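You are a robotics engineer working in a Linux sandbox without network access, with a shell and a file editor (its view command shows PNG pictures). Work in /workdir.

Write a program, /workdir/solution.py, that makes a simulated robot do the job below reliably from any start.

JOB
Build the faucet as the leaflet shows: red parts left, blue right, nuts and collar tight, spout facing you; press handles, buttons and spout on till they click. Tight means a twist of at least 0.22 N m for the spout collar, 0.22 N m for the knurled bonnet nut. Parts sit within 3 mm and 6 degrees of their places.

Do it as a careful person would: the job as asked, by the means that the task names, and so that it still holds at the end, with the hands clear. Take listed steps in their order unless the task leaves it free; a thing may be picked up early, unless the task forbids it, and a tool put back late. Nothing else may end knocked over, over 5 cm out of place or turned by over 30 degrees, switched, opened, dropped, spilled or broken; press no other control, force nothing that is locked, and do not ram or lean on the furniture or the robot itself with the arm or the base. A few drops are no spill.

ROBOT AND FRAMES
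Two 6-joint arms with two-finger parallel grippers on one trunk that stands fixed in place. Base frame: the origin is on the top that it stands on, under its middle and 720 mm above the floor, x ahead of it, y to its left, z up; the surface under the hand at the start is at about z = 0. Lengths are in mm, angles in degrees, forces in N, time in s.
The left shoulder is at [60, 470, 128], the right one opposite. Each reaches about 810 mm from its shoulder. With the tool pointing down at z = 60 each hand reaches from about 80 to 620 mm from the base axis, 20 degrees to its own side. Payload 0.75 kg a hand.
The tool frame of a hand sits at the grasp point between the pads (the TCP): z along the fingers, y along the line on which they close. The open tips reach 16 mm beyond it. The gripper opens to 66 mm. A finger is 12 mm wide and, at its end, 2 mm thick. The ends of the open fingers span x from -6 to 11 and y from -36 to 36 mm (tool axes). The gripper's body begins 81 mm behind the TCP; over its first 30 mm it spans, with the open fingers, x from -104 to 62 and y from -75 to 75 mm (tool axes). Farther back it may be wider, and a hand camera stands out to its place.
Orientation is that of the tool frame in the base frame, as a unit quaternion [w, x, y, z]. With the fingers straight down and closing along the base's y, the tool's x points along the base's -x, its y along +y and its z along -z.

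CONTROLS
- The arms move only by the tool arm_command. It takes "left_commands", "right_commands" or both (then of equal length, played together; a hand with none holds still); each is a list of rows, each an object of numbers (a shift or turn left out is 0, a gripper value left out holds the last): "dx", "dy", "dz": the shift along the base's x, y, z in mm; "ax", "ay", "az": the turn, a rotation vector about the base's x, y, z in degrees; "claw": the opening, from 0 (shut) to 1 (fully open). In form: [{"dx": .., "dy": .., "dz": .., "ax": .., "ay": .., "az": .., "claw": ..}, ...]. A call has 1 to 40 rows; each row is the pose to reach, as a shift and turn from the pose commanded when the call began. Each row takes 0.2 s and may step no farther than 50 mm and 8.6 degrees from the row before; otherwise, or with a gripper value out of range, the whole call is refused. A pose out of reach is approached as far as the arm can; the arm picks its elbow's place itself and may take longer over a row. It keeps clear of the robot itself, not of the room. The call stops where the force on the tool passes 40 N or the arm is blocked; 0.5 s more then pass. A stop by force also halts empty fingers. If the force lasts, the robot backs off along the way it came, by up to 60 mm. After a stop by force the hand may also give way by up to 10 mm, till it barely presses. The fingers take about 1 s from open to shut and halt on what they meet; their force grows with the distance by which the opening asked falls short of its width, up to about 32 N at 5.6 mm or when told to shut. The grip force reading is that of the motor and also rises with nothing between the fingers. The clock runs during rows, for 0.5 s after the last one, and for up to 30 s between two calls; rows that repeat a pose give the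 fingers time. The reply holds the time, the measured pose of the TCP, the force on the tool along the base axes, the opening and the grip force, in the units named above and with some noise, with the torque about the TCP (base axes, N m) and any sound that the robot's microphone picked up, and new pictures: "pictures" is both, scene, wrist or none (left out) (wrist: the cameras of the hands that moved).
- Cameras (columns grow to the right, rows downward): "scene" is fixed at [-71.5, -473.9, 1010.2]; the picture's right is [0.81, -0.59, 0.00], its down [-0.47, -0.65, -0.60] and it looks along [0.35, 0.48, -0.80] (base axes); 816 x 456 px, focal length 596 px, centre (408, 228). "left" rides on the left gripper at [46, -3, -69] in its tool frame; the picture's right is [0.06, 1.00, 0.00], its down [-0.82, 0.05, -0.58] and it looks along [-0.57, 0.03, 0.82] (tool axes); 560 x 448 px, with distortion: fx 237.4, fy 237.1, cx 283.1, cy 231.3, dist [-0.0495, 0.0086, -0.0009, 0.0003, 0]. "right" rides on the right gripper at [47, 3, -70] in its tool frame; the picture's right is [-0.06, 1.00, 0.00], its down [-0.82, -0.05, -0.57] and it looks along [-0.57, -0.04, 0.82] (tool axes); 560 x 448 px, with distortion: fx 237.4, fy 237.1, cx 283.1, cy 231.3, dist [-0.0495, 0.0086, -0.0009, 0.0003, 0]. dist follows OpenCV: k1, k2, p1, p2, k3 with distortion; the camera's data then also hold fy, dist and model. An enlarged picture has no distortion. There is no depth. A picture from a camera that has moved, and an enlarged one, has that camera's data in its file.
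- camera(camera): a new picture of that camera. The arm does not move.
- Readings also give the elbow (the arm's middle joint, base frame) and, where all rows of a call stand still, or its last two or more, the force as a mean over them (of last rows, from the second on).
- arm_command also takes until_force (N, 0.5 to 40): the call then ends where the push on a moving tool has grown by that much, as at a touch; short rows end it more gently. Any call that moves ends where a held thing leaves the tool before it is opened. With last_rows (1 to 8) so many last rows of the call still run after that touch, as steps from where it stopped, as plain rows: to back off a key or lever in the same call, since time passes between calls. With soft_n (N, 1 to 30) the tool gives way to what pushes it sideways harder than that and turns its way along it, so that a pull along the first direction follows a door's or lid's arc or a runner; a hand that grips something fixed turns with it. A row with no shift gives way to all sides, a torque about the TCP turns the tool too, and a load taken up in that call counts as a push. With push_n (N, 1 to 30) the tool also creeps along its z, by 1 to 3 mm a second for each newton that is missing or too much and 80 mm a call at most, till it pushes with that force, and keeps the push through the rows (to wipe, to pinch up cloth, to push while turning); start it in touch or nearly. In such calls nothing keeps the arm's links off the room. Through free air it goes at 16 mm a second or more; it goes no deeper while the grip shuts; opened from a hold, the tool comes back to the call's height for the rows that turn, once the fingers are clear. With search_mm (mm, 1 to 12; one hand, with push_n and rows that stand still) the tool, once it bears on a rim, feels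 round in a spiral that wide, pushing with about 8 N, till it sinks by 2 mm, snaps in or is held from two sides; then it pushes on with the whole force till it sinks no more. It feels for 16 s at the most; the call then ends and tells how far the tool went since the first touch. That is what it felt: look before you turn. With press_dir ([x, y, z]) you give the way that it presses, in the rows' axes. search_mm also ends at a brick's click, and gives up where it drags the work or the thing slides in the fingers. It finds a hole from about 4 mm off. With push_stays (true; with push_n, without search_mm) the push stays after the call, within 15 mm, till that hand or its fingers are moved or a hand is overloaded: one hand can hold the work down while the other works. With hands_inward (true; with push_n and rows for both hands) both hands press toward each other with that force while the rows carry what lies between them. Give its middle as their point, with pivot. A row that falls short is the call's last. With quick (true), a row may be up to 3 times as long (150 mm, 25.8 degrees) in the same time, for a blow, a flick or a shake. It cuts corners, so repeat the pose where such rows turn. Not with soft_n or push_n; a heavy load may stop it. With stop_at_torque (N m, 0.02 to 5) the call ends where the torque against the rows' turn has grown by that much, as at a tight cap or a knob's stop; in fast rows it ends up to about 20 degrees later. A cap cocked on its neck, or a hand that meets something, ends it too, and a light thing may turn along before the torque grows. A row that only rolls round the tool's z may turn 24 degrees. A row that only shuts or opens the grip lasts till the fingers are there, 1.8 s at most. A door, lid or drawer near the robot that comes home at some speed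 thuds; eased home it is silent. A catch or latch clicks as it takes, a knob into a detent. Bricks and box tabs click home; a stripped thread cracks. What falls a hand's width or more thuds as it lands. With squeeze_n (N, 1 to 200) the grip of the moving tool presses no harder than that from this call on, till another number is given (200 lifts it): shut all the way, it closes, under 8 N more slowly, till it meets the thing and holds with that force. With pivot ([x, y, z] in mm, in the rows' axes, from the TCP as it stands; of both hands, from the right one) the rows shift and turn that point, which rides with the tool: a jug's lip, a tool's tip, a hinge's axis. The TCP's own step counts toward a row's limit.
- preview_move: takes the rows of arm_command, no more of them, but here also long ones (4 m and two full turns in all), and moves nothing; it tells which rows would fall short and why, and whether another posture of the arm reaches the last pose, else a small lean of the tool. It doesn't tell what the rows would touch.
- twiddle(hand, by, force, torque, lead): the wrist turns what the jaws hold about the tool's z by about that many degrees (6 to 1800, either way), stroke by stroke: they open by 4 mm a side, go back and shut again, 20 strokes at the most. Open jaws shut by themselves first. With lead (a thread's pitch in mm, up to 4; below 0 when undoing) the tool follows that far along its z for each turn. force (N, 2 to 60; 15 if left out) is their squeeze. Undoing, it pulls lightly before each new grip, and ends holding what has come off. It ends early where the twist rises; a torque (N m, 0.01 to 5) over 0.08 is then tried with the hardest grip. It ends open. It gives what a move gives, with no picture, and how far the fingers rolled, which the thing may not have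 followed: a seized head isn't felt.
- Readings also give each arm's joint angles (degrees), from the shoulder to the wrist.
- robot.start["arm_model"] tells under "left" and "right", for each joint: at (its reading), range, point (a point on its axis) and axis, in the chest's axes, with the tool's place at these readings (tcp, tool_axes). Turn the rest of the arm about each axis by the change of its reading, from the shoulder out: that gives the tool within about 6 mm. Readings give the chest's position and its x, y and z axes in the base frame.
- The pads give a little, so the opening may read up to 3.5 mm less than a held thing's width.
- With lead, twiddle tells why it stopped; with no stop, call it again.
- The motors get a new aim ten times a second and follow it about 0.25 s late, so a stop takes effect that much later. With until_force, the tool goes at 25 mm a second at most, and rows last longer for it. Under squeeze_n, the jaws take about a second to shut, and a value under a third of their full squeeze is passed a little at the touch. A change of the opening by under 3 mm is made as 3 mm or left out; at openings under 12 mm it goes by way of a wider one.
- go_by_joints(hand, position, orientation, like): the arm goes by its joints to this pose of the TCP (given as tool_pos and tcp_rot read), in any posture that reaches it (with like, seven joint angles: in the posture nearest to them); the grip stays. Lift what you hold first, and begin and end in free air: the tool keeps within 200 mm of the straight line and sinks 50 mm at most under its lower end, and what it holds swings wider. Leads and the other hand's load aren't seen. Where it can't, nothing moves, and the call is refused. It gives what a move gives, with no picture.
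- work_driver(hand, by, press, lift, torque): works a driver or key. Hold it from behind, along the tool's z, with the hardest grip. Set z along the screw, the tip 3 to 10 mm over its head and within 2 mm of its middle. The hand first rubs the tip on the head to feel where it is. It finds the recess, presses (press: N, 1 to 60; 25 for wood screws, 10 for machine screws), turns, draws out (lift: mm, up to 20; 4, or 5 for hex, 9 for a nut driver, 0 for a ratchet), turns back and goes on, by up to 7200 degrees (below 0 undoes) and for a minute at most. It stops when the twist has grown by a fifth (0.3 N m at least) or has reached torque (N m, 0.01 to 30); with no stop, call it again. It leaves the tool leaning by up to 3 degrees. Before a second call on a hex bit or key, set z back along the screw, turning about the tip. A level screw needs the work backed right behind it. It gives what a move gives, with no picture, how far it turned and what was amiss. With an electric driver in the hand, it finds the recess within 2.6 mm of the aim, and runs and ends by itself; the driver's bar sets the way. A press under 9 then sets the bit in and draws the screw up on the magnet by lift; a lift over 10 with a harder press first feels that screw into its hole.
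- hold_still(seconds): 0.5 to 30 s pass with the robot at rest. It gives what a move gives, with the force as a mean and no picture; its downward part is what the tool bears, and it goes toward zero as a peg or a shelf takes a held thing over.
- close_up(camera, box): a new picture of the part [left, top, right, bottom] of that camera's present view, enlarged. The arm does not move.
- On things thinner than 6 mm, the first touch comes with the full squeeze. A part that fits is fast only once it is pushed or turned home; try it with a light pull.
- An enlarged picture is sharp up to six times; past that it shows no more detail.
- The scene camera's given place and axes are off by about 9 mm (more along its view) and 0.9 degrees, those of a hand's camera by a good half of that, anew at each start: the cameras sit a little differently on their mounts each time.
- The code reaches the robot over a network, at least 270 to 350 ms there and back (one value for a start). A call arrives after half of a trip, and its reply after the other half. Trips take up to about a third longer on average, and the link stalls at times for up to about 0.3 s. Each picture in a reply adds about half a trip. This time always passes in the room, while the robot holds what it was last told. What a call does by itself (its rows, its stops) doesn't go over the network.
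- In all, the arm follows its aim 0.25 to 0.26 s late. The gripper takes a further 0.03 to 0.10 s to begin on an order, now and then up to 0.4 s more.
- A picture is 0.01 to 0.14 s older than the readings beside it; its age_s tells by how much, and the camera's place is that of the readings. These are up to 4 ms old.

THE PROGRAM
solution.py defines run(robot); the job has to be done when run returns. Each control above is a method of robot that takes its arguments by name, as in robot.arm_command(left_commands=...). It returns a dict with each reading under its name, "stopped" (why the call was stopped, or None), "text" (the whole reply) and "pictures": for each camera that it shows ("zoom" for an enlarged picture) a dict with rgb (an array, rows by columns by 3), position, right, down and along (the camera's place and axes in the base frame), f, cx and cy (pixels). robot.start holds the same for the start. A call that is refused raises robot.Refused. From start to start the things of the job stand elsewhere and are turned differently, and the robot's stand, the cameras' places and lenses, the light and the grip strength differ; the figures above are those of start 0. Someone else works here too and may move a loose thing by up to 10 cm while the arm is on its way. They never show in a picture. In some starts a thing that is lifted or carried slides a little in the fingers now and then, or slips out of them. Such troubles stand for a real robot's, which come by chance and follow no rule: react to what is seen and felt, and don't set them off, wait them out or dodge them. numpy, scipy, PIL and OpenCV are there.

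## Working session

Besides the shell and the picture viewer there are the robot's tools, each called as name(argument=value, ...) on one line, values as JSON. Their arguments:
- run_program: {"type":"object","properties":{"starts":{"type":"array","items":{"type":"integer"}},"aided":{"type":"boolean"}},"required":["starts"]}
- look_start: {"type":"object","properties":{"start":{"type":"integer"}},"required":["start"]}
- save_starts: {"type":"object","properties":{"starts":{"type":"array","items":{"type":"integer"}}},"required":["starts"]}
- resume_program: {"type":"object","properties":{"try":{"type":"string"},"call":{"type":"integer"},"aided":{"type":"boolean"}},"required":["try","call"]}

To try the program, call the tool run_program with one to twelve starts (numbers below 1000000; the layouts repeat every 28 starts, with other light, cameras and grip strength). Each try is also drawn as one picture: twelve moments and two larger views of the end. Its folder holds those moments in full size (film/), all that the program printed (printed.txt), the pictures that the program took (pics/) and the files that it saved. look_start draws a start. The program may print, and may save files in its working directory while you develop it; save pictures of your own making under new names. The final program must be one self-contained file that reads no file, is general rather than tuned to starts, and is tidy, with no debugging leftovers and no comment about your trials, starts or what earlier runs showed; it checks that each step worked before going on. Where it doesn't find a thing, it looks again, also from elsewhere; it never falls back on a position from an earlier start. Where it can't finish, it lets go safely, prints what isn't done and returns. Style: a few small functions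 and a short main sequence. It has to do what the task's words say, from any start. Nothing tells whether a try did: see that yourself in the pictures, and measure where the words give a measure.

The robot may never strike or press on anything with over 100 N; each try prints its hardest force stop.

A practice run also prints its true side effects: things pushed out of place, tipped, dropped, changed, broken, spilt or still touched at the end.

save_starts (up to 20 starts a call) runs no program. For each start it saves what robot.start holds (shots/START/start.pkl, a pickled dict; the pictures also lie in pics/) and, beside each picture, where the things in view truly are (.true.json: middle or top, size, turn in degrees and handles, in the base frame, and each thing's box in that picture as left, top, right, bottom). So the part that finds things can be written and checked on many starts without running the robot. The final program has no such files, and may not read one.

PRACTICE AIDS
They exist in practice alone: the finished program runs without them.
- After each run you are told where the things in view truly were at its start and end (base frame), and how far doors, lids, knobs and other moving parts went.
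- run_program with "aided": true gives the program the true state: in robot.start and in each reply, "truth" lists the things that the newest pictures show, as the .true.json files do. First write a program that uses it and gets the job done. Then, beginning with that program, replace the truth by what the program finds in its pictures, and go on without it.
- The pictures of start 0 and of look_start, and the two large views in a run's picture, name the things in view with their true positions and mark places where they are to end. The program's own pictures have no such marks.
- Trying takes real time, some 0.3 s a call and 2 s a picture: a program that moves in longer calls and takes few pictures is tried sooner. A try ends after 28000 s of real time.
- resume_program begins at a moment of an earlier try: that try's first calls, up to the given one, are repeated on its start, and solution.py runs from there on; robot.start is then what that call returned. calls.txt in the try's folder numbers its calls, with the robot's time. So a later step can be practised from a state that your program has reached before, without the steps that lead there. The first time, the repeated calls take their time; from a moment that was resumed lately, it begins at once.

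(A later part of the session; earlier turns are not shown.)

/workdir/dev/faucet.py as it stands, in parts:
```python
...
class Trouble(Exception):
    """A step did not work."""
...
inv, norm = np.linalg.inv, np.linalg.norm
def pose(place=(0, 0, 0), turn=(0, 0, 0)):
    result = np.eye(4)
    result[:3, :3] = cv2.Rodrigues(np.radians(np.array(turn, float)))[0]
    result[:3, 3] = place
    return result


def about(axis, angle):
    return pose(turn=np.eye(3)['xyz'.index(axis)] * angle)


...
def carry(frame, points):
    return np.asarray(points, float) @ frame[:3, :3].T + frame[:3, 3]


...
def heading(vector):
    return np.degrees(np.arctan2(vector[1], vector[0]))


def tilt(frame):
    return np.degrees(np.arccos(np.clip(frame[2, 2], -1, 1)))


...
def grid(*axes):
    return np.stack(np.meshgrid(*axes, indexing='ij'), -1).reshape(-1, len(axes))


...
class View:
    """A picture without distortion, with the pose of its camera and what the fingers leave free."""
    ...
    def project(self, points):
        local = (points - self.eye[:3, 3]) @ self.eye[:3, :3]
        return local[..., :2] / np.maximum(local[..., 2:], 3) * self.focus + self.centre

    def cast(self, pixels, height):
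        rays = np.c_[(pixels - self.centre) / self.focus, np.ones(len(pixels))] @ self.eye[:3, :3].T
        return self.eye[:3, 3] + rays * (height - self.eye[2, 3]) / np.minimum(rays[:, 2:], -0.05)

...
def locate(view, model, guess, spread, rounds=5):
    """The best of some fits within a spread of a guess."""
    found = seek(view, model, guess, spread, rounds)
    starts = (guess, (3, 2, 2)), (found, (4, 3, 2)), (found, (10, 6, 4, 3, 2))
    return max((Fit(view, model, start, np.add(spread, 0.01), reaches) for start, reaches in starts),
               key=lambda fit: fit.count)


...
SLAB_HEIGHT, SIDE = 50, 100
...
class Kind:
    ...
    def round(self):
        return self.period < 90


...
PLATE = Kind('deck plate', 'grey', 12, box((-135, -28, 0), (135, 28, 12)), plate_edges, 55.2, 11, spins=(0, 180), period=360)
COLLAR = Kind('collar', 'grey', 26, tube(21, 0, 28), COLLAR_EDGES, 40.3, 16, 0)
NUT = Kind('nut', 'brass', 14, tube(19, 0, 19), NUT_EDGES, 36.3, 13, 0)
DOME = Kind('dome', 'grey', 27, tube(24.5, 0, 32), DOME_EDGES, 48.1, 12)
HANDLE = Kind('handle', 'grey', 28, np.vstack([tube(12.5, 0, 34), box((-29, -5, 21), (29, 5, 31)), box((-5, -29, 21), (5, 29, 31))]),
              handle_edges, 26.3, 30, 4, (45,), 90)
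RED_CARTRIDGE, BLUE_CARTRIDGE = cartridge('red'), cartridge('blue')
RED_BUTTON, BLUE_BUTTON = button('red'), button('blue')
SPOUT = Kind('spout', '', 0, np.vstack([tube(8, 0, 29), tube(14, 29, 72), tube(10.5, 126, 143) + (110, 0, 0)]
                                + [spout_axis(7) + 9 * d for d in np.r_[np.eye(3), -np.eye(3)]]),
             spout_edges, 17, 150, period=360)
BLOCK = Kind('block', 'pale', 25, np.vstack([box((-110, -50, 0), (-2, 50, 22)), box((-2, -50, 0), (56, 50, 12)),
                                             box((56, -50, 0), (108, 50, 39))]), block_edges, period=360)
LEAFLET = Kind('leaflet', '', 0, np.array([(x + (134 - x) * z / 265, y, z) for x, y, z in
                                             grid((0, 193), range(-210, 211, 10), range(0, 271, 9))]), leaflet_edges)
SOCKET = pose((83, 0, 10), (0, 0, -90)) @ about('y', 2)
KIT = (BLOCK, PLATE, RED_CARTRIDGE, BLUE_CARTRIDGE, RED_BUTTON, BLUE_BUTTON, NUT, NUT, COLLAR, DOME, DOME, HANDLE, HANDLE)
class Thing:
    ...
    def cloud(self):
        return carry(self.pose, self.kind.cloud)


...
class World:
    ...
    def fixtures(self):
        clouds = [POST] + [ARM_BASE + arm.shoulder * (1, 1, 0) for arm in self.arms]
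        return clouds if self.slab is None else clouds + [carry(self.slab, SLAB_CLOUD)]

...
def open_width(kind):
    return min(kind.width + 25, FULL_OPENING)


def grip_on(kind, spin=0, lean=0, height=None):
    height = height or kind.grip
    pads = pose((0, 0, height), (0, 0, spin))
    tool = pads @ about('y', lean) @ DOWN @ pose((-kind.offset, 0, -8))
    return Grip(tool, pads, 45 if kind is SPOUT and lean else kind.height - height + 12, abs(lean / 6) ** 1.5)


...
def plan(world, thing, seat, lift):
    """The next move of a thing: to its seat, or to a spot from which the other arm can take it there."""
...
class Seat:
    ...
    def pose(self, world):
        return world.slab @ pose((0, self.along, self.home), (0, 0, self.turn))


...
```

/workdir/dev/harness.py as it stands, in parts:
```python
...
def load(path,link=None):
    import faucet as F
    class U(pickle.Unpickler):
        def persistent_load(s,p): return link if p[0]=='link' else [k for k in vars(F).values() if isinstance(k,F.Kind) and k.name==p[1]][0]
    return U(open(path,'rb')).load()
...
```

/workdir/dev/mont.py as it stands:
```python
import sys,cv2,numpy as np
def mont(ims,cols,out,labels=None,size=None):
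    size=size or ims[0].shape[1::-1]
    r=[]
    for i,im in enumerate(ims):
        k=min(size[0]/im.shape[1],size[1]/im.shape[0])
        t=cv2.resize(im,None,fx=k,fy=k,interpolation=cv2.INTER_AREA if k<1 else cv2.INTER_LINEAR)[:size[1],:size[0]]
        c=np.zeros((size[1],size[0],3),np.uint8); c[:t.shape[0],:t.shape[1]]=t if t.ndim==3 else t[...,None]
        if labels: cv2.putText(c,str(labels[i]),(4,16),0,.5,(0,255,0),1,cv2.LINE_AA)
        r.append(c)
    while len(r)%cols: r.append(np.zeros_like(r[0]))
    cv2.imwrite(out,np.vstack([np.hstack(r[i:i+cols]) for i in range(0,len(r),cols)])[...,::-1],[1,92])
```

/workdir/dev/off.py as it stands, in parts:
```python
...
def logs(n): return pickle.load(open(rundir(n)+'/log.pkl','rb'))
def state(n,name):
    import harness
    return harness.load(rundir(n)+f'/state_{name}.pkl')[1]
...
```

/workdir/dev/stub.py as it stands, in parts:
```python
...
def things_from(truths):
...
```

```bash
cd /workdir; cut -c1-260 runs/016_start0/dbg.txt | grep -v 'fit v' | tail -16; echo; cut -c1-260 runs/019_start0/dbg.txt | grep -v 'fit v' | grep -iv 'slide\|settle' | head -24; dev/py -c "
from off import *
for l in logs(19):
    if l[1]=='twiddle': print(l[2],l[3]['text'][:700].split('left_tool_pos')[0]); print([k for k in l[3] if 'left' not in k and 'right' not in k]); break
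"
```

```text
[144 520s]   STOP twiddle the twist at the wrist rose to the torque asked for
[144 520s] twiddle [-62.23  25.04  81.39   0.2   73.88 160.97] [-62.8   25.35  81.     0.6   74.15  98.9 ] [-3.34 -1.1  15.66] open 65.5 gf 0.1 F [-2.2  4.2 -1.5] M [-0.22 -0.1  -0.02] ['fingers rolled: 230.0\nstrokes: 4\nstopped: the twist at the wrist rose t
[145 520s] [('spout collar', [285.0, 60.0, 76.0], 4.0, 0, [62.0, 89.0])]
[146 535s]   STOP twiddle the twist at the wrist rose to the torque asked for
[146 535s] twiddle [-62.8   25.35  81.     0.6   74.15  98.9 ] [-62.71  25.34  80.88   0.6   74.48 108.69] [-3.05 -0.2  16.38] open 61.7 gf 0.1 F [-2.4  5.4 -1.3] M [-0.21 -0.11 -0.02] ['fingers rolled: 10.0\nstrokes: 2\nstopped: the twist at the wrist rose to
[147 535s] [('spout collar', [285.0, 60.0, 76.0], 4.0, 0, [62.0, 89.0])]
[148 560s]   STOP twiddle the twist at the wrist rose to the torque asked for
[148 560s] twiddle [-62.71  25.34  80.88   0.6   74.48 108.69] [-62.49  25.42  80.69   0.8   74.49 102.62] [-0.33  0.17 16.69] open 63.0 gf 0.2 F [ 0.  -0.1 -1.2] M [-0.16 -0.05  0.  ] ['fingers rolled: 39.0\nstrokes: 2\nstopped: the twist at the wrist rose to
[149 560s] [('spout collar', [285.0, 60.0, 76.0], 4.0, 0, [62.0, 89.0])]
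[153 566s] SNAP collar
[153 566s] real 33.490113258361816

[253 870s] twiddle [-53.51   8.13 107.7   -2.7   60.97  38.99] [-55.2    8.88 107.18  -0.5   62.44 142.8 ] [ -4.25 101.74  13.22] open 65.9 gf 0.1 F [ 3.7 -3.7  1.7] M [ 0.24  0.08 -0.05] ['fingers rolled: 604.0', 'strokes: 5']
[254 870s] [('knurled bonnet nut', [285.0, 160.0, 75.0], 166.0, 0, [65.0, 84.0]), ('knurled bonnet nut', [295.0, 464.0, 10.0], -134.0, 0, [0.0, 19.0])]
[255 964s]   STOP twiddle the twist at the wrist rose to the torque asked for
[255 964s] twiddle [-55.2    8.88 107.18  -0.5   62.44 142.8 ] [-54.73  10.44 105.35  -1.6   62.92  43.16] [-0.93 94.31 11.52] open 65.7 gf 0.0 F [ 0.2 -2.5  1.8] M [ 0.22  0.08 -0.09] ['fingers rolled: 484.0', 'strokes: 6', 'stopped: the twist at the wrist ro
[256 964s] [('knurled bonnet nut', [285.0, 160.0, 73.0], 12.0, 0, [63.0, 82.0]), ('knurled bonnet nut', [295.0, 464.0, 10.0], -134.0, 0, [0.0, 19.0])]
[259 968s] PLAN nut left True cost 7.2 lean 12 [282.48 -37.83  62.  ] 0.7s
[276 995s]    held fit [0.07 1.35 0.45 0.15 0.28 0.03]
[276 995s] picked open 37.2 gf 32.0 F [ 0.5 -0.1 -7.3] M [ 0.06 -0.27 -0.04] [-0.62 -1.25 -0.44  0.04 -0.22  0.24]
[279 1002s]    held fit [-0.1   1.38  0.49 -0.05  0.39 -0.01]
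[282 1007s] over [ -0.1  -98.83  72.3   -0.21   0.04  45.02] [-0.62 -1.25 -0.44  0.04 -0.22  0.24] open 37.2 gf 32.1 F [ 11.1 -20.6   3.8] M [ 0.28  0.   -0.08]
[283 1009s] push 4 1.5s [ -0.96 -98.63  66.43   0.04   0.04  44.82] open 37.2 gf 31.9 F [ 11.3 -18.8   2.7] M [ 0.17  0.16 -0.04] [10.13, -19.06, 2.77] []
[284 1026s]   STOP arm_command stopped in row 3 (left hand): it sank and bears again, or is held from two sides; the commanded pose is now the measured one
[284 1026s] feel 8 [   0.77 -101.89   17.66   -3.64   -0.09   44.56] open 37.4 gf 31.5 F [-3.6  6.3 -4.3] M [-0.16  0.01  0.03] ['the left tool went since the first touch: [1.4, -1.7, -11.5]', 'stopped in row 3 (left hand): it sank and bears again, or is held 
[285 1026s] [('knurled bonnet nut', [285.0, 160.0, 73.0], 12.0, 0, [63.0, 82.0]), ('knurled bonnet nut', [285.0, -40.0, 77.0], -73.0, 0, [68.0, 87.0])]
[286 1089s] twiddle [ -61.84   37.43   61.64  -14.19   72.32 -103.25] [-63.86  39.53  58.1  -11.89  74.25 175.13] [ -11.51 -109.17   14.83] open 65.7 gf 0.1 F [-5.6  8.4  1.7] M [-0.16 -0.12  0.03] ['fingers rolled: 253.0', 'strokes: 5']
[287 1089s] [('knurled bonnet nut', [285.0, 160.0, 73.0], 12.0, 0, [63.0, 82.0]), ('knurled bonnet nut', [285.0, -40.0, 77.0], 50.0, 0, [68.0, 87.0])]
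[288 1119s]   STOP twiddle the arm has no room for the strokes
[288 1119s] twiddle [-63.86  39.53  58.1  -11.89  74.25 175.13] [-62.55  40.25  55.08 -11.11  76.98 175.45] [   3.39 -104.91   23.3 ] open 34.9 gf 15.0 F [-1.   3.1 -0.4] M [-0.16 -0.02  0.06] ['fingers rolled: 3.0', 'strokes: 3', 'stopped: the arm has no room
[289 1119s] [('knurled bonnet nut', [285.0, 160.0, 73.0], 12.0, 0, [63.0, 82.0]), ('knurled bonnet nut', [285.0, -40.0, 78.0], 32.0, 4, [67.0, 89.0])]
[292 1123s] SNAP nuts
[292 1123s] PLAN dome left True cost 2.2 lean 0 [281.03 162.17  62.  ] 0.3s
[304 1144s]    held fit [ 0.5   0.05 -0.42 -0.04  0.28 -0.  ]
[304 1144s] picked open 48.1 gf 31.8 F [-0.1  0.1 -7.8] M [-0.21  0.07  0.04] [ 0.6   0.08 -0.79  0.09 -0.2   0.18]
[306 1149s]    held fit [ 0.66  0.12 -0.35 -0.28  0.66 -0.  ]
{'hand': 'left', 'by': 1080, 'force': 15, 'torque': 0.32, 'lead': 1.5} time: 870.1

['stopped', 'text', 'time', 'chest position', 'chest axes', 'fingers rolled', 'strokes', 'truth']
```

```bash
cd /workdir; cat > dev/layouts.py <<'E'
from off import *
import json, stub
out={}
for s in range(28):
    tr=[]
    for k in (s,s+28):
        for cam in ('scene','left','right'):
            try: tr+=json.load(open(f'shots/{k}/pics/000_{cam}.true.json'))['things']
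            except FileNotFoundError: pass
    T=stub.things_from(tr)
    d=pickle.load(open(f'shots/{s}/start.pkl','rb')); p=d['pictures']['scene']
    E=np.eye(4); E[:3,:3]=np.c_[p['right'],p['down'],p['along']]; E[:3,3]=p['position']
    v=View(p,E); v.grain=1
    blk=[t for t in T if t.kind is BLOCK]; sp=[t for t in T if t.kind is SPOUT][0]
    if not blk: blk=[Thing(BLOCK,sp.pose@inv(SOCKET))]; blk[0].pose=pose((*blk[0].pose[:2,3],0),(0,0,heading(blk[0].pose[:,0]))); T+=blk
    f=max((locate(v,slab_edges,pose((290,blk[0].pose[1,3]+dy,50)),(15,15,3,1,1,2),7) for dy in (230,260,290,320)),key=lambda f:f.count)
    # correct by the true boxes
    off=[]
    for t in json.load(open(f'shots/{s}/pics/000_scene.true.json'))['things']:
        if t['size'][0]<60 and t['size'][2]<70 and 'box' in t:
            b=np.array(t['box'],float); off.append(np.array(t['centre'][:2])-v.cast(np.array([(b[:2]+b[2:])/2]),t['centre'][2])[0,:2])
    c=v.cast(v.project(f.pose[None,:3,3]),50)[0,:2]+np.median(off,0)
    if not any(t.kind is LEAFLET for t in T): T.append(Thing(LEAFLET,pose((500,c[1],0))))
    kinds=[t.kind for t in T]
    print(s,c,'%.2f'%f.share,[k.name for k in dict.fromkeys(KIT) if kinds.count(k)!=KIT.count(k)],c[1]-blk[0].pose[1,3])
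    out[s]=(c,[(t.kind.name,t.pose) for t in T])
pickle.dump(out,open('out/layouts.pkl','wb'))
E
dev/py dev/layouts.py
```

```text
0 [285.39  63.66] 0.87 [] 299.6605906298717
1 [ 284.72 -136.71] 0.36 [] 254.29087123181574
2 [235.05  11.55] 0.57 [] 252.55270145895548
3 [ 288.18 -234.04] 0.43 [] 305.9633328333412
4 [ 285.26 -238.34] 0.77 [] 290.6602658946258
5 [291.47 111.34] 0.22 [] 292.3420616726854
6 [287.52  57.91] 0.68 [] 275.90720198543886
7 [284.94  61.8 ] 0.87 [] 271.80334761424115
8 [285.14 -35.55] 0.67 [] 275.45454404150485
9 [284.73  59.87] 0.66 [] 284.86629409627386
10 [284.59 -43.07] 0.38 [] 264.92969388578524
11 [ 235.85 -186.14] 0.65 [] 275.8614968103103
12 [ 284.99 -139.51] 0.72 [] 271.4857879690719
13 [ 287.55 -242.76] 0.67 ['handle'] 267.2417775562857
14 [288.02 -38.75] 0.81 [] 300.2508845491103
15 [291.43 -41.87] 0.77 [] 269.1250838685355
16 [282.38 -89.31] 0.67 [] 273.6910401758033
17 [ 284.35 -188.56] 0.53 [] 256.43535913266555
18 [ 285.23 -244.7 ] 0.85 ['handle'] 300.2963226766716
19 [284.86 -38.48] 0.37 [] 288.52132881202436
20 [233.73 111.47] 0.73 [] 254.2392551324182
21 [286.72 -43.12] 0.52 [] 266.88068441814556
22 [ 286.55 -140.63] 0.62 [] 278.366676692575
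23 [282.4   62.63] 0.81 [] 273.633671087827
24 [287.76 -90.87] 0.80 [] 257.13468357137344
25 [ 284.42 -189.6 ] 0.83 [] 244.39626378360435
26 [287.34 -34.98] 0.43 [] 317.0247967340496
27 [ 284.57 -240.37] 0.72 ['red button'] 255.63097214442925
```

```bash
cd /workdir; cat > dev/plans.py <<'E'
from off import *
import harness, copy
L=pickle.load(open('out/layouts.pkl','rb')); K={k.name:k for k in vars(F).values() if isinstance(k,Kind)}
def world_of(s):
    w=state(13,'surveyed')
    for a in w.arms: a.error=a.error*0
    c,T=L[s]; w.slab=pose((*c,50)); w.things=[Thing(K[n],p) for n,p in T]; w.ceiling=0; w.wall=min(-600,c[1]-700); w.pictures=[]
    return w
if __name__=='__main__':
  for s in map(int,sys.argv[1:]):
    w=world_of(s); out=[]; t0=time.time()
    for seat in SEATS:
        c=[t for t in w.things if t.kind is seat.kind and not t.fitted]
        if not c: w.things.append(Thing(seat.kind,seat.pose(w))); w.things[-1].fitted=True; continue
        t=choose(w,seat); o=seat.kind.name.split()[-1][:3]+':'
        for n in range(4):
            try: m,direct=plan(w,t,seat.pose(w),seat.entry-seat.home+28)
            except Trouble: o+='FAIL'; break
            o+=f"{m.arm.side[0].upper()}{m.cost:.0f}"+(f"/{180-tilt(m.grip.tool):.0f}" if tilt(m.grip.tool)<179 else '')+('' if direct else '>'); t.pose=m.goal
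            if direct: break
        t.pose=seat.pose(w); t.fitted=True; out.append(o)
    print(s,f'y{w.slab[1,3]:.0f}',' '.join(out),'%.0fs'%(time.time()-t0),flush=True)
E
cat > dev/src/i_build.py <<'E'


# ---------------------------------------------------------------- fitting the parts

@dataclass
class Seat:
    """Where a part goes. Heights are those of its foot over the slab."""
    kind: Kind
    along: float
    home: float
    entry: float            # where it first meets the work
    joint: str = 'loose'
    turn: float = 0

    def pose(self, world):
        return world.slab @ pose((0, self.along, self.home), (0, 0, self.turn))


SEATS = [Seat(PLATE, 0, 0, 40, turn=90), Seat(COLLAR, 0, 12, 40, 'thread'),
         Seat(RED_CARTRIDGE, SIDE, 2, 27), Seat(BLUE_CARTRIDGE, -SIDE, 2, 27),
         *(Seat(NUT, along, 12.5, 68, 'thread') for along in (SIDE, -SIDE)),
         *(Seat(DOME, along, 12, 68) for along in (SIDE, -SIDE)),
         *(Seat(HANDLE, along, 46, 68, 'snap') for along in (SIDE, -SIDE)),
         Seat(RED_BUTTON, SIDE, 73, 80, 'snap'), Seat(BLUE_BUTTON, -SIDE, 73, 80, 'snap'),
         Seat(SPOUT, 0, 11, 40, 'snap', 180)]


def choose(world, seat):
    """The loose part for a seat; of a pair, the one on that side."""
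    loose = [thing for thing in world.things if thing.kind is seat.kind and not thing.fitted]
    if not loose:
        raise Trouble(f'the {seat.kind.name} was not found')
    return max(loose, key=lambda thing: thing.pose[1, 3] * seat.along)
E
(dev/py dev/plans.py $(seq 0 2 27) > /tmp/p0.txt &) ; sleep 2; dev/py dev/plans.py $(seq 1 2 27) > /tmp/p1.txt; sleep 20; cat /tmp/p0.txt /tmp/p1.txt | sort -n
```

```text
0 y64 pla:L8 col:L2 car:R7>L0 car:R0 nut:L3 nut:L7/12 dom:L4 dom:L7/12 han:L1 han:R0 but:R10>L2 but:R1 spo:R17/36 19s
1 y-137 pla:FAIL col:R5/12 car:R0 car:R0 nut:L7/12 nut:L12>R4 dom:L7/12 dom:R4 han:R0 han:R0 but:R2 but:R1 spo:R1 19s
2 y12 pla:L6 col:L2 car:L1 car:R0 nut:L3 nut:L7/12 dom:L4 dom:R7 han:R10/24 han:R0 but:R10/24 but:R1 spo:R24>R18/36 11s
3 y-234 pla:R25 col:L9>R2 car:R0 car:R0 nut:L12>R3 nut:L12>R4 dom:R4 dom:R4 han:R0 han:R0 but:R2 but:R2 spo:R1 37s
4 y-238 pla:R12 col:R11/24 car:R0 car:R2 nut:L12>R3 nut:R12/24 dom:R12/24 dom:R4 han:R0 han:R0 but:R1 but:R2 spo:R1 52s
5 y111 pla:L7 col:L2 car:R6>L0 car:R1 nut:L3 nut:L3 dom:L4 dom:L5 han:L8/12 han:L1 but:R9>L2 but:L22/12 spo:R8>L2 36s
6 y58 pla:L7 col:L2 car:L8/24 car:R0 nut:L3 nut:L7/12 dom:L4 dom:L7/12 han:R7>L0 han:R0 but:R9>L2 but:R1 spo:R23>R16/36 18s
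7 y62 pla:L7 col:L2 car:R6>L0 car:R0 nut:L4 nut:L7/12 dom:L4 dom:L7/12 han:R7>L0 han:R0 but:R12>L2 but:R1 spo:R23>R16/36 26s
8 y-36 pla:L8 col:L5/12 car:R4/12 car:R2 nut:L3 nut:L12>R4 dom:L4 dom:L13>R4 han:L5/12 han:R0 but:R6/12 but:R1 spo:R23>R16/36 38s
9 y60 pla:L16 col:L2 car:R7>L0 car:R0 nut:L3 nut:L7/12 dom:L4 dom:L7/12 han:R7>L0 han:R1 but:R10>L2 but:R2 spo:R23>R16/36 26s
10 y-43 pla:L10/12 col:L5/12 car:R3/12 car:R3 nut:L4 nut:L12>R4 dom:L4 dom:R4 han:R4/12 han:R0 but:R14/12 but:R1 spo:R23>R16/36 42s
11 y-186 pla:R9 col:L9>R2 car:R0 car:R0 nut:L7/12 nut:R8/12 dom:L7/12 dom:R7 han:R0 han:R0 but:R2 but:R6/12 spo:R1 12s
12 y-140 pla:R17/24 col:L9>R2 car:R0 car:R0 nut:L7/12 nut:L12>R4 dom:L7/12 dom:L13>R4 han:R0 han:R0 but:R3 but:R1 spo:R1 43s
13 y-243 pla:R7 col:L9>R2 car:R0 car:R1 nut:L12>R3 nut:L12>R4 dom:R12/24 dom:R4 han:R1 but:R1 but:R2 spo:R1 51s
14 y-39 pla:L8 col:L5/12 car:R3/12 car:R0 nut:L3 nut:L12>R4 dom:L4 dom:L13>R4 han:R5/12 han:R0 but:L1 but:R4 spo:R23>R16/36 37s
15 y-42 pla:L14/12 col:L5/12 car:R4/12 car:R0 nut:L3 nut:L12>R4 dom:L4 dom:R12/24 han:R5/12 han:R4/12 but:R6/12 but:R2 spo:R23>R16/36 52s
16 y-89 pla:R15/24 col:L10/24 car:R1 car:R0 nut:L3 nut:L12>R4 dom:L4 dom:R4 han:R0 han:R2 but:R2 but:R1 spo:R1 24s
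17 y-189 pla:R17/24 col:L9>R2 car:R0 car:R0 nut:L12/24 nut:L12>R4 dom:L12/24 dom:R4 han:R1 han:R0 but:R2 but:R2 spo:R1 27s
18 y-245 pla:R7 col:L9>R2 car:R1 car:R1 nut:L12>R3 nut:L12>R4 dom:L13>R4 dom:R4 han:R0 but:R2 but:R2 spo:R1 62s
19 y-38 pla:L14 col:L5/12 car:R3/12 car:R0 nut:L3 nut:L13>R4 dom:L4 dom:R8/12 han:L4/12 han:R1 but:R6/12 but:R2 spo:R23>R16/36 29s
20 y111 pla:L31 col:L2 car:R9>L0 car:R0 nut:L3 nut:L3 dom:L4 dom:L4 han:R8>L1 han:R0 but:R18>L1 but:L3 spo:FAIL 40s
21 y-43 pla:L11/12 col:L5/12 car:L0 car:R1 nut:L3 nut:L13>R4 dom:L4 dom:R4 han:R5/12 han:R0 but:R5/12 but:R9/12 spo:R23>R16/36 27s
23 y63 pla:L7 col:L2 car:L4/12 car:R1 nut:L4 nut:L7/12 dom:L4 dom:R7/12 han:R7>L0 han:R0 but:L2 but:R6/12 spo:R23>R16/36 12s
25 y-190 pla:R14 col:L12/12>R2 car:R0 car:R1 nut:L12/24 nut:R12/24 dom:R7/12 dom:R4 han:R0 han:R0 but:R1 but:R1 spo:R1 19s
27 y-240 pla:L21>R10/12 col:R11/24 car:R1 car:R0 nut:L12>R3 nut:L12>R4 dom:R4 dom:R4 han:R0 han:R0 but:R5 spo:R1 36s
```

```bash
cd /workdir; cat > /tmp/a.py <<'E'
from plans import *
from scipy.spatial import cKDTree
def solid(lo,hi): return grid(*(np.linspace(a,b,int((b-a)/2.5)+2) for a,b in zip(lo,hi)))
SL=np.vstack([solid((-60,-170,-50),(60,170,0))]+[solid((-88,y-22,-50),(88,y+22,-18)) for y in(-140,140)])
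BL=np.vstack([solid((-110,-50,0),(-2,50,22)),solid((-2,-50,0),(56,50,12)),solid((56,-50,0),(108,50,39))])
for s in range(28):
    w=world_of(s); out=[]; gone=[]
    for seat in SEATS[:-1]:
        c=[t for t in w.things if t.kind is seat.kind and not t.fitted]
        if not c: continue
        t=choose(w,seat); t.fitted=True; k=t.kind
        cl={'slab':carry(w.slab,SL),'post':POST,'base':np.vstack(w.fixtures()[1:3])}
        for i,o in enumerate(w.things):
            if not o.fitted: cl[o.kind.name+str(i)]=carry(o.pose,BL) if o.kind is BLOCK else o.cloud()
        names=np.concatenate([[n]*len(c) for n,c in cl.items()]); P=np.vstack(list(cl.values())); near=norm(P[:,:2]-t.pose[:2,3],axis=1)<200
        if not near.any(): continue
        tree=cKDTree(P[near]); names=names[near]; best=(-1,)
        for sp in k.spins:
          for a in range(0,360,k.period):
            tool=t.pose@about('z',a)@grip_on(k,sp).tool; fg=FINGER+(0,open_width(k)/2,0)
            d,i=tree.query(carry(tool,np.vstack([fg,fg*(1,-1,1),HAND]))); best=max(best,(d.min(),-(d<2).sum(),names[i[d.argmin()]]))
        if best[0]<10: out.append(f"{k.name}{t.pose[:2,3].round()} {best[0]:.0f}({-best[1]}) {best[2]}")
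    print(s,' | '.join(out))
E
dev/py /tmp/a.py
```

```text
0 
1 
2 dome[109.  -8.] 4(0) post
3 deck plate[ 391. -118.] 0(48) slab
4 deck plate[261.  -8.] 1(6) slab | blue cartridge[ 360. -254.] 5(0) slab
5 dome[392. 173.] 7(0) slab | handle[391. -18.] 1(5) slab | handle[ 77. -91.] 8(0) post | blue button[350.  52.] 1(53) slab
6 
7 red button[ 456. -182.] 6(0) spout12
8 
9 deck plate[276. 284.] 1(13) slab
10 red button[ 289. -225.] 1(30) slab
11 deck plate[329.  41.] 4(0) slab | dome[109. -22.] 6(0) post | blue button[ 318. -232.] 1(1) slab
12 
13 deck plate[301.  42.] 6(0) dome2
14 deck plate[436.  73.] 7(0) slab | blue button[ 261. -235.] 6(0) slab
15 deck plate[415.  38.] 1(3) slab | handle[ 366. -495.] 3(0) spout12
16 
17 
18 
19 deck plate[415.  82.] 1(5) slab
20 deck plate[235. 317.] 0(46) slab | red button[288. -69.] 1(8) slab | blue button[159. -88.] 3(0) slab
21 blue button[ 322. -229.] 1(5) slab
22 deck plate[421.  -8.] 1(6) slab | blue button[ 282. -324.] 1(23) slab
23 
24 
25 deck plate[292.  36.] 0(10) slab
26 
27 red cartridge[ 361. -296.] 8(0) slab | blue button[ 504. -477.] 6(0) leaflet12
```

```bash
cd /workdir; ls dev dev/src; wc -l dev/src/*; cat dev/src/a_geo.py dev/src/b_view.py
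```

```text
dev:
__pycache__
ba0.py
ba1.py
build.py
cal0.py
cal1.py
dims.py
dims2.py
ev.py
faucet.py
fing.py
fing2.py
fing3.py
harness.py
idev.py
kin0.py
kin1.py
kin2.py
layouts.py
lib0.py
mk
mont.py
off.py
plans.py
play.py
prof.py
py
run_find.py
run_head.py
run_mech.py
sheet.py
slack.py
slack2.py
src
src_v1
src_v2
stiff.py
stub.py
t1.py
tab.py

dev/src:
a_geo.py
b_view.py
c_parts.py
d_arm.py
e_world.py
f_calib.py
g_find.py
h_handle.py
i_build.py
   88 dev/src/a_geo.py
  213 dev/src/b_view.py
  124 dev/src/c_parts.py
  212 dev/src/d_arm.py
   98 dev/src/e_world.py
   73 dev/src/f_calib.py
  169 dev/src/g_find.py
  165 dev/src/h_handle.py
   33 dev/src/i_build.py
 1175 total
"""Builds the two-handle faucet of the leaflet with both arms. Lengths are in mm, angles in degrees.

Each arm calibrates itself on pictures of the base slab. The hand cameras then find the parts, and
every part is measured before it is gripped, again in the fingers, and once more where it was put.
"""
import itertools
from dataclasses import dataclass

import cv2
import numpy as np
from scipy.ndimage import gaussian_filter1d
from scipy.optimize import least_squares
from scipy.spatial import cKDTree
from scipy.spatial.transform import Rotation


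class Trouble(Exception):
    """A step did not work."""


# ---------------------------------------------------------------- poses (4 x 4)

inv, norm = np.linalg.inv, np.linalg.norm


def pose(place=(0, 0, 0), turn=(0, 0, 0)):
    result = np.eye(4)
    result[:3, :3] = cv2.Rodrigues(np.radians(np.array(turn, float)))[0]
    result[:3, 3] = place
    return result


def about(axis, angle):
    return pose(turn=np.eye(3)['xyz'.index(axis)] * angle)


def raised(frame, height):
    return pose((0, 0, height)) @ frame


def carry(frame, points):
    return np.asarray(points, float) @ frame[:3, :3].T + frame[:3, 3]


def difference(goal, start):
    """The shift and the rotation vector, in base axes, that lead from one pose to another."""
    turn = Rotation.from_matrix(goal[:3, :3] @ start[:3, :3].T).as_rotvec(degrees=True)
    return np.r_[goal[:3, 3] - start[:3, 3], turn]


def moved(frame, step):
    result = pose(turn=step[3:]) @ frame
    result[:3, 3] = frame[:3, 3] + step[:3]
    return result


def heading(vector):
    return np.degrees(np.arctan2(vector[1], vector[0]))


def tilt(frame):
    return np.degrees(np.arccos(np.clip(frame[2, 2], -1, 1)))


def wrap(angle, period=360):
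    return (angle + period / 2) % period - period / 2


def grid(*axes):
    return np.stack(np.meshgrid(*axes, indexing='ij'), -1).reshape(-1, len(axes))


def box(low, high, step=8):
    """Points on the faces of a box."""
    points = grid(*(np.linspace(a, b, int((b - a) / step) + 2) for a, b in zip(low, high)))
    return points[((points == low) | (points == high)).any(1)]


def circle(radius, height, count=24):
    angle = np.arange(count) * 2 * np.pi / count
    return np.c_[radius * np.cos(angle), radius * np.sin(angle), np.full(count, height)]


def tube(radius, foot, top):
    """Points on a closed cylinder."""
    levels = [(radius, z) for z in np.linspace(foot, top, int((top - foot) / 8) + 2)]
    levels += [(r, top) for r in np.arange(2, radius, 8)]
    return np.vstack([circle(r, z, int(r * 0.8) + 4) for r, z in levels])


# ---------------------------------------------------------------- pictures and edge models

# A tint weighs red, green and blue so that a clear edge makes a step of about one, higher inside.
# Polished parts mirror what is round them, so any change of colour counts as their edge.
ANY = np.zeros(3)
LIGHT = np.array([1, 1, 1]) / 120
YELLOW = np.array([1, 1, 0]) / 80
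COOL = np.array([-1, 0, 1]) / 20
CHROME = np.array([0, 0, 1]) / 35
RED = np.array([1, -0.8, -0.2]) / 35
BLUE = np.array([-1, 0, 1]) / 45
UP = np.array([0, 0, 1.0])


def edges(points, tangents, tint, facing=UP):
    """Rows of point, tangent (inside on its left), tint and the side from which it can be seen."""
    return np.hstack([np.broadcast_to(a, np.shape(points)) for a in (points, tangents, tint, facing)])


def line(start, end, tint, count, facing=UP):
    start, end = np.array(start, float), np.array(end, float)
    points = start + np.outer(np.arange(count) + 0.5, end - start) / count
    return edges(points, (end - start) / norm(end - start), tint, facing)


def ring(radius, height, tint, x=0, y=0, count=36):
    points = circle(radius, height, count)
    return edges(points + (x, y, 0), np.cross(UP, points) / radius, tint)


def frame_of(x, y, half_x, half_y, tint, step, height=0):
    """The four sides of a level rectangle."""
    corners = np.array([(1, -1), (1, 1), (-1, 1), (-1, -1), (1, -1)]) * (half_x, half_y) + (x, y)
    return np.vstack([line((*a, height), (*b, height), tint, int(norm(b - a) / step))
                      for a, b in zip(corners, corners[1:])])


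def unit(vectors):
    return vectors / (norm(vectors, axis=-1, keepdims=True) + 1e-9)


class Lathe:
    """The edge model of a turned part, from the corners (radius, height) of its section, counterclockwise."""

    def __init__(self, *corners, grooves=(), upto=np.inf):
        self.corners, self.grooves, self.upto = np.array(corners, float), grooves, upto
        self.solid = np.zeros((320, 120), np.uint8)
        cv2.fillPoly(self.solid, [np.round(self.corners * 4).astype(np.int32) + (0, 2)], 1)
        self.solid = cv2.erode(self.solid, np.ones((3, 3)))

    def __call__(self, eye):
        sides = np.roll(self.corners, -1, 0) - self.corners
        normals = unit(sides[:, ::-1] * (1, -1))
        rows = [ring(radius, height, ANY) for radius, height in self.grooves]
        for (radius, height), side, before, after in zip(self.corners, sides, np.roll(normals, 1, 0), normals):
            rim = ring(radius + 1e-3, height, ANY, count=int(14 + 2 * radius))
            sight = np.c_[unit(rim[:, :2]) @ eye[:2] - radius, eye[2] - rim[:, 2]]
            first, second = sight @ before > 0, sight @ after > 0
            rows.append(rim[(radius > 0) & ((first != second) | first & (before @ after < 0.8))])
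            reach = radius - after[1] * (eye[2] - height) / max(after[0], 1e-6)
            for sign in (1, -1) if after[0] > 0 and abs(reach) < 0.9 * norm(eye[:2]) and norm(side) > 2 else ():
                turn = about('z', heading(eye) + sign * np.degrees(np.arccos(reach / norm(eye[:2]))))
                ends = carry(turn, [(radius, 0, height), (radius + side[0], 0, height + side[1])])
                rows.append(line(*ends, ANY, int(norm(side) / 2.5) + 1))
        rows = np.vstack(rows) * (np.arange(12) < 9)
        return rows[~self.hides(rows[:, :3], eye) & (rows[:, 2] < self.upto)]

    def hides(self, points, eye):
        probes = points[:, None] + unit(eye - points)[:, None] * np.arange(1, 70, 1.5)[:, None]
        cells = np.stack([norm(probes[..., :2], axis=2), probes[..., 2]], -1) * 4 + (0, 2)
        return sample(self.solid, cells).any(1)


def pipe(axis, radius, eye):
    """The outline of a bent tube from points along its middle."""
    tangents = unit(np.gradient(axis, axis=0))
    across = unit(np.cross(tangents, eye - axis))
    return np.vstack([edges(axis + side * across, tangents, ANY, 0) for side in (radius, -radius)])


def placed(model, frame):
    """An edge model moved to a pose."""
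    def rows_from(eye):
        rows = model(carry(inv(frame), eye))
        turn = frame[:3, :3].T
        return np.hstack([carry(frame, rows[:, :3]), rows[:, 3:6] @ turn, rows[:, 6:9], rows[:, 9:] @ turn])
    return rows_from


class View:
    """A picture without distortion, with the pose of its camera and what the fingers leave free."""

    def __init__(self, picture, eye):
        self.eye = eye
        self.focus = np.array([picture['f'], picture.get('fy', picture['f'])])
        self.centre = np.array([picture['cx'], picture['cy']]) - 0.5
        rgb = np.ascontiguousarray(picture['rgb'])
        if 'dist' in picture:
            matrix = np.r_[np.c_[np.diag(self.focus), self.centre], [[0, 0, 1]]]
            rgb = cv2.undistort(rgb, matrix, np.array(picture['dist'], float))
        self.rgb = rgb.astype(np.float32)
        self.free = np.ones(rgb.shape[:2], np.uint8)
        self.grain = min(np.sqrt(picture['f'] / 237), 2)

    def project(self, points):
        local = (points - self.eye[:3, 3]) @ self.eye[:3, :3]
        return local[..., :2] / np.maximum(local[..., 2:], 3) * self.focus + self.centre

    def cast(self, pixels, height):
        rays = np.c_[(pixels - self.centre) / self.focus, np.ones(len(pixels))] @ self.eye[:3, :3].T
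        return self.eye[:3, 3] + rays * (height - self.eye[2, 3]) / np.minimum(rays[:, 2:], -0.05)

    def cover(self, points):
        cv2.fillPoly(self.free, [self.project(points).astype(np.int32)], 0)

    def shadow(self, clouds):
        """The pixels that some things take up."""
        mask, points = np.zeros_like(self.free), np.vstack(clouds)
        for pixel, depth in zip(self.project(points).astype(int).tolist(), carry(inv(self.eye), points)[:, 2]):
            if depth > 40:
                cv2.circle(mask, pixel, int(8 * self.focus[0] / depth) + 1, 1, -1)
        return mask > 0

    def trace(self, model, frame):
        """The edges of a model that face the camera, their pixels and their outward normals."""
        rows = model(carry(inv(frame), self.eye[:3, 3]))
        sight = carry(inv(frame), self.eye[:3, 3]) - rows[:, :3]
        rows = rows[(sight * rows[:, 9:]).sum(1) >= 0]
        pixels = self.project(carry(frame, rows[:, :3]))
        along = self.project(carry(frame, rows[:, :3] + 0.1 * rows[:, 3:6])) - pixels
        normals = along[:, ::-1] * (-1, 1) / (norm(along, axis=1, keepdims=True) + 1e-9)
        return rows, pixels, normals


def sample(image, pixels):
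    pixels = np.clip(pixels, -9, 9999).astype(np.float32)
    return cv2.remap(image, pixels[..., 0], pixels[..., 1], cv2.INTER_LINEAR)


def contrast(steps, tints):
    """How well some steps of colour suit the tints of their edges."""
    return (steps * tints).sum(-1) + ~tints.any(-1) * norm(steps, axis=-1) / 45


def seek(view, model, frame, spread, rounds=5, count=1500):
    """The pose near frame, within a spread along and about its own axes, with the best contrast."""
    random = np.random.default_rng(0)
    mean, cover = np.zeros(6), np.diag(np.square(spread) + 1e-6)
    for _ in range(rounds):
        rows, pixels, normals = view.trace(model, frame @ pose(mean[:3], mean[3:]))
        steps = random.multivariate_normal(mean, cover, count)
        turns = Rotation.from_rotvec(steps[:, 3:], degrees=True).as_matrix()
        spots = view.project(carry(frame, rows[:, :3] @ turns.transpose(0, 2, 1) + steps[:, None, :3]))
        gap = np.clip(np.median(spots.std(0)) / 5, 1.5, 5 * view.grain)
        rgb = cv2.GaussianBlur(view.rgb, (0, 0), gap / 2)
        inner, outer = spots - gap * normals, spots + gap * normals
        values = contrast(sample(rgb, inner) - sample(rgb, outer), rows[:, 6:9])
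        seen = sample(view.free, inner) * sample(view.free, outer)
        order = np.argsort(-(np.clip(values, -1, 1) * seen).sum(1))
        best = steps[order[:count // 100]]
        mean, cover = best[:3].mean(0), 0.5 * np.cov(best.T) + 0.12 * cover
    return frame @ pose(best[0, :3], best[0, 3:])


def find_edges(view, rows, pixels, normals, reach):
    """How far along its normal each edge lies in the picture, whether it is clear, and in view."""
    offsets = np.arange(-reach - 3, reach + 3.1, 0.5)
    spots = pixels[:, None] + normals[:, None] * offsets[:, None] * view.grain
    values = sum(sample(view.rgb, spots + normals[:, None, ::-1] * (-aside, aside) * view.grain) for aside in (-1, 0, 1))
    slope = contrast(-gaussian_filter1d(values / 3, 2, axis=1, order=1), rows[:, None, 6:9])
    free = sample(view.free, spots).astype(np.float32)
    free = cv2.erode(free, np.ones((1, 9), np.uint8))
    peak = 6 + np.argmax((slope * free * (1 - 0.5 * (offsets / reach) ** 2))[:, 6:-6], 1)
    left, top, right = (slope[np.arange(len(peak)), peak + i] for i in (-1, 0, 1))
    fraction = np.clip((left - right) / np.minimum(left - 2 * top + right, -1e-9) / 2, -1, 1)
    seen = free[:, len(offsets) // 2] > 0
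    return offsets[peak] + fraction / 2, seen & (top > 0.04) & (top >= np.maximum(left, right)), seen


class Fit:
    """A model's pose fitted to the edges in a view, starting within a spread of a guess."""

    def __init__(self, view, model, guess, spread, reaches=(10, 6, 4, 3, 2)):
        prior, step = np.diag(1 / np.square(spread)), np.zeros(6)
        self.pose, self.share, self.count, self.weight = guess, 0, 0, prior
        for reach in reaches:
            rows, pixels, normals = view.trace(model, self.pose)
            offsets, clear, seen = find_edges(view, rows, pixels, normals, reach)
            if clear.sum() < 8:
                self.share = self.count = 0
                return
            nudged = [self.pose @ pose(d[:3], d[3:]) for d in np.eye(6) * 0.01]
            slopes = np.array([((view.project(carry(f, rows[:, :3])) - pixels) * normals).sum(1)
                               for f in nudged]).T * 100 / view.grain
            change = np.zeros(6)
            for scale in np.array([1, 0.5, 0.3, 0.25, 0.25]) * reach:
                trust = clear / (1 + ((offsets - slopes @ change) / scale) ** 2) / 1.5
                self.weight = slopes.T * trust @ slopes
                change = np.linalg.solve(self.weight + prior, slopes.T * trust @ offsets - prior @ step)
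            step += change
            self.pose = self.pose @ pose(change[:3], change[3:])
        self.count = (clear & (abs(offsets - slopes @ change) < 1)).sum()
        self.share = self.count / max(seen.sum(), len(rows) / 3)


def locate(view, model, guess, spread, rounds=5):
    """The best of some fits within a spread of a guess."""
    found = seek(view, model, guess, spread, rounds)
    starts = (guess, (3, 2, 2)), (found, (4, 3, 2)), (found, (10, 6, 4, 3, 2))
    return max((Fit(view, model, start, np.add(spread, 0.01), reaches) for start, reaches in starts),
               key=lambda fit: fit.count)
```

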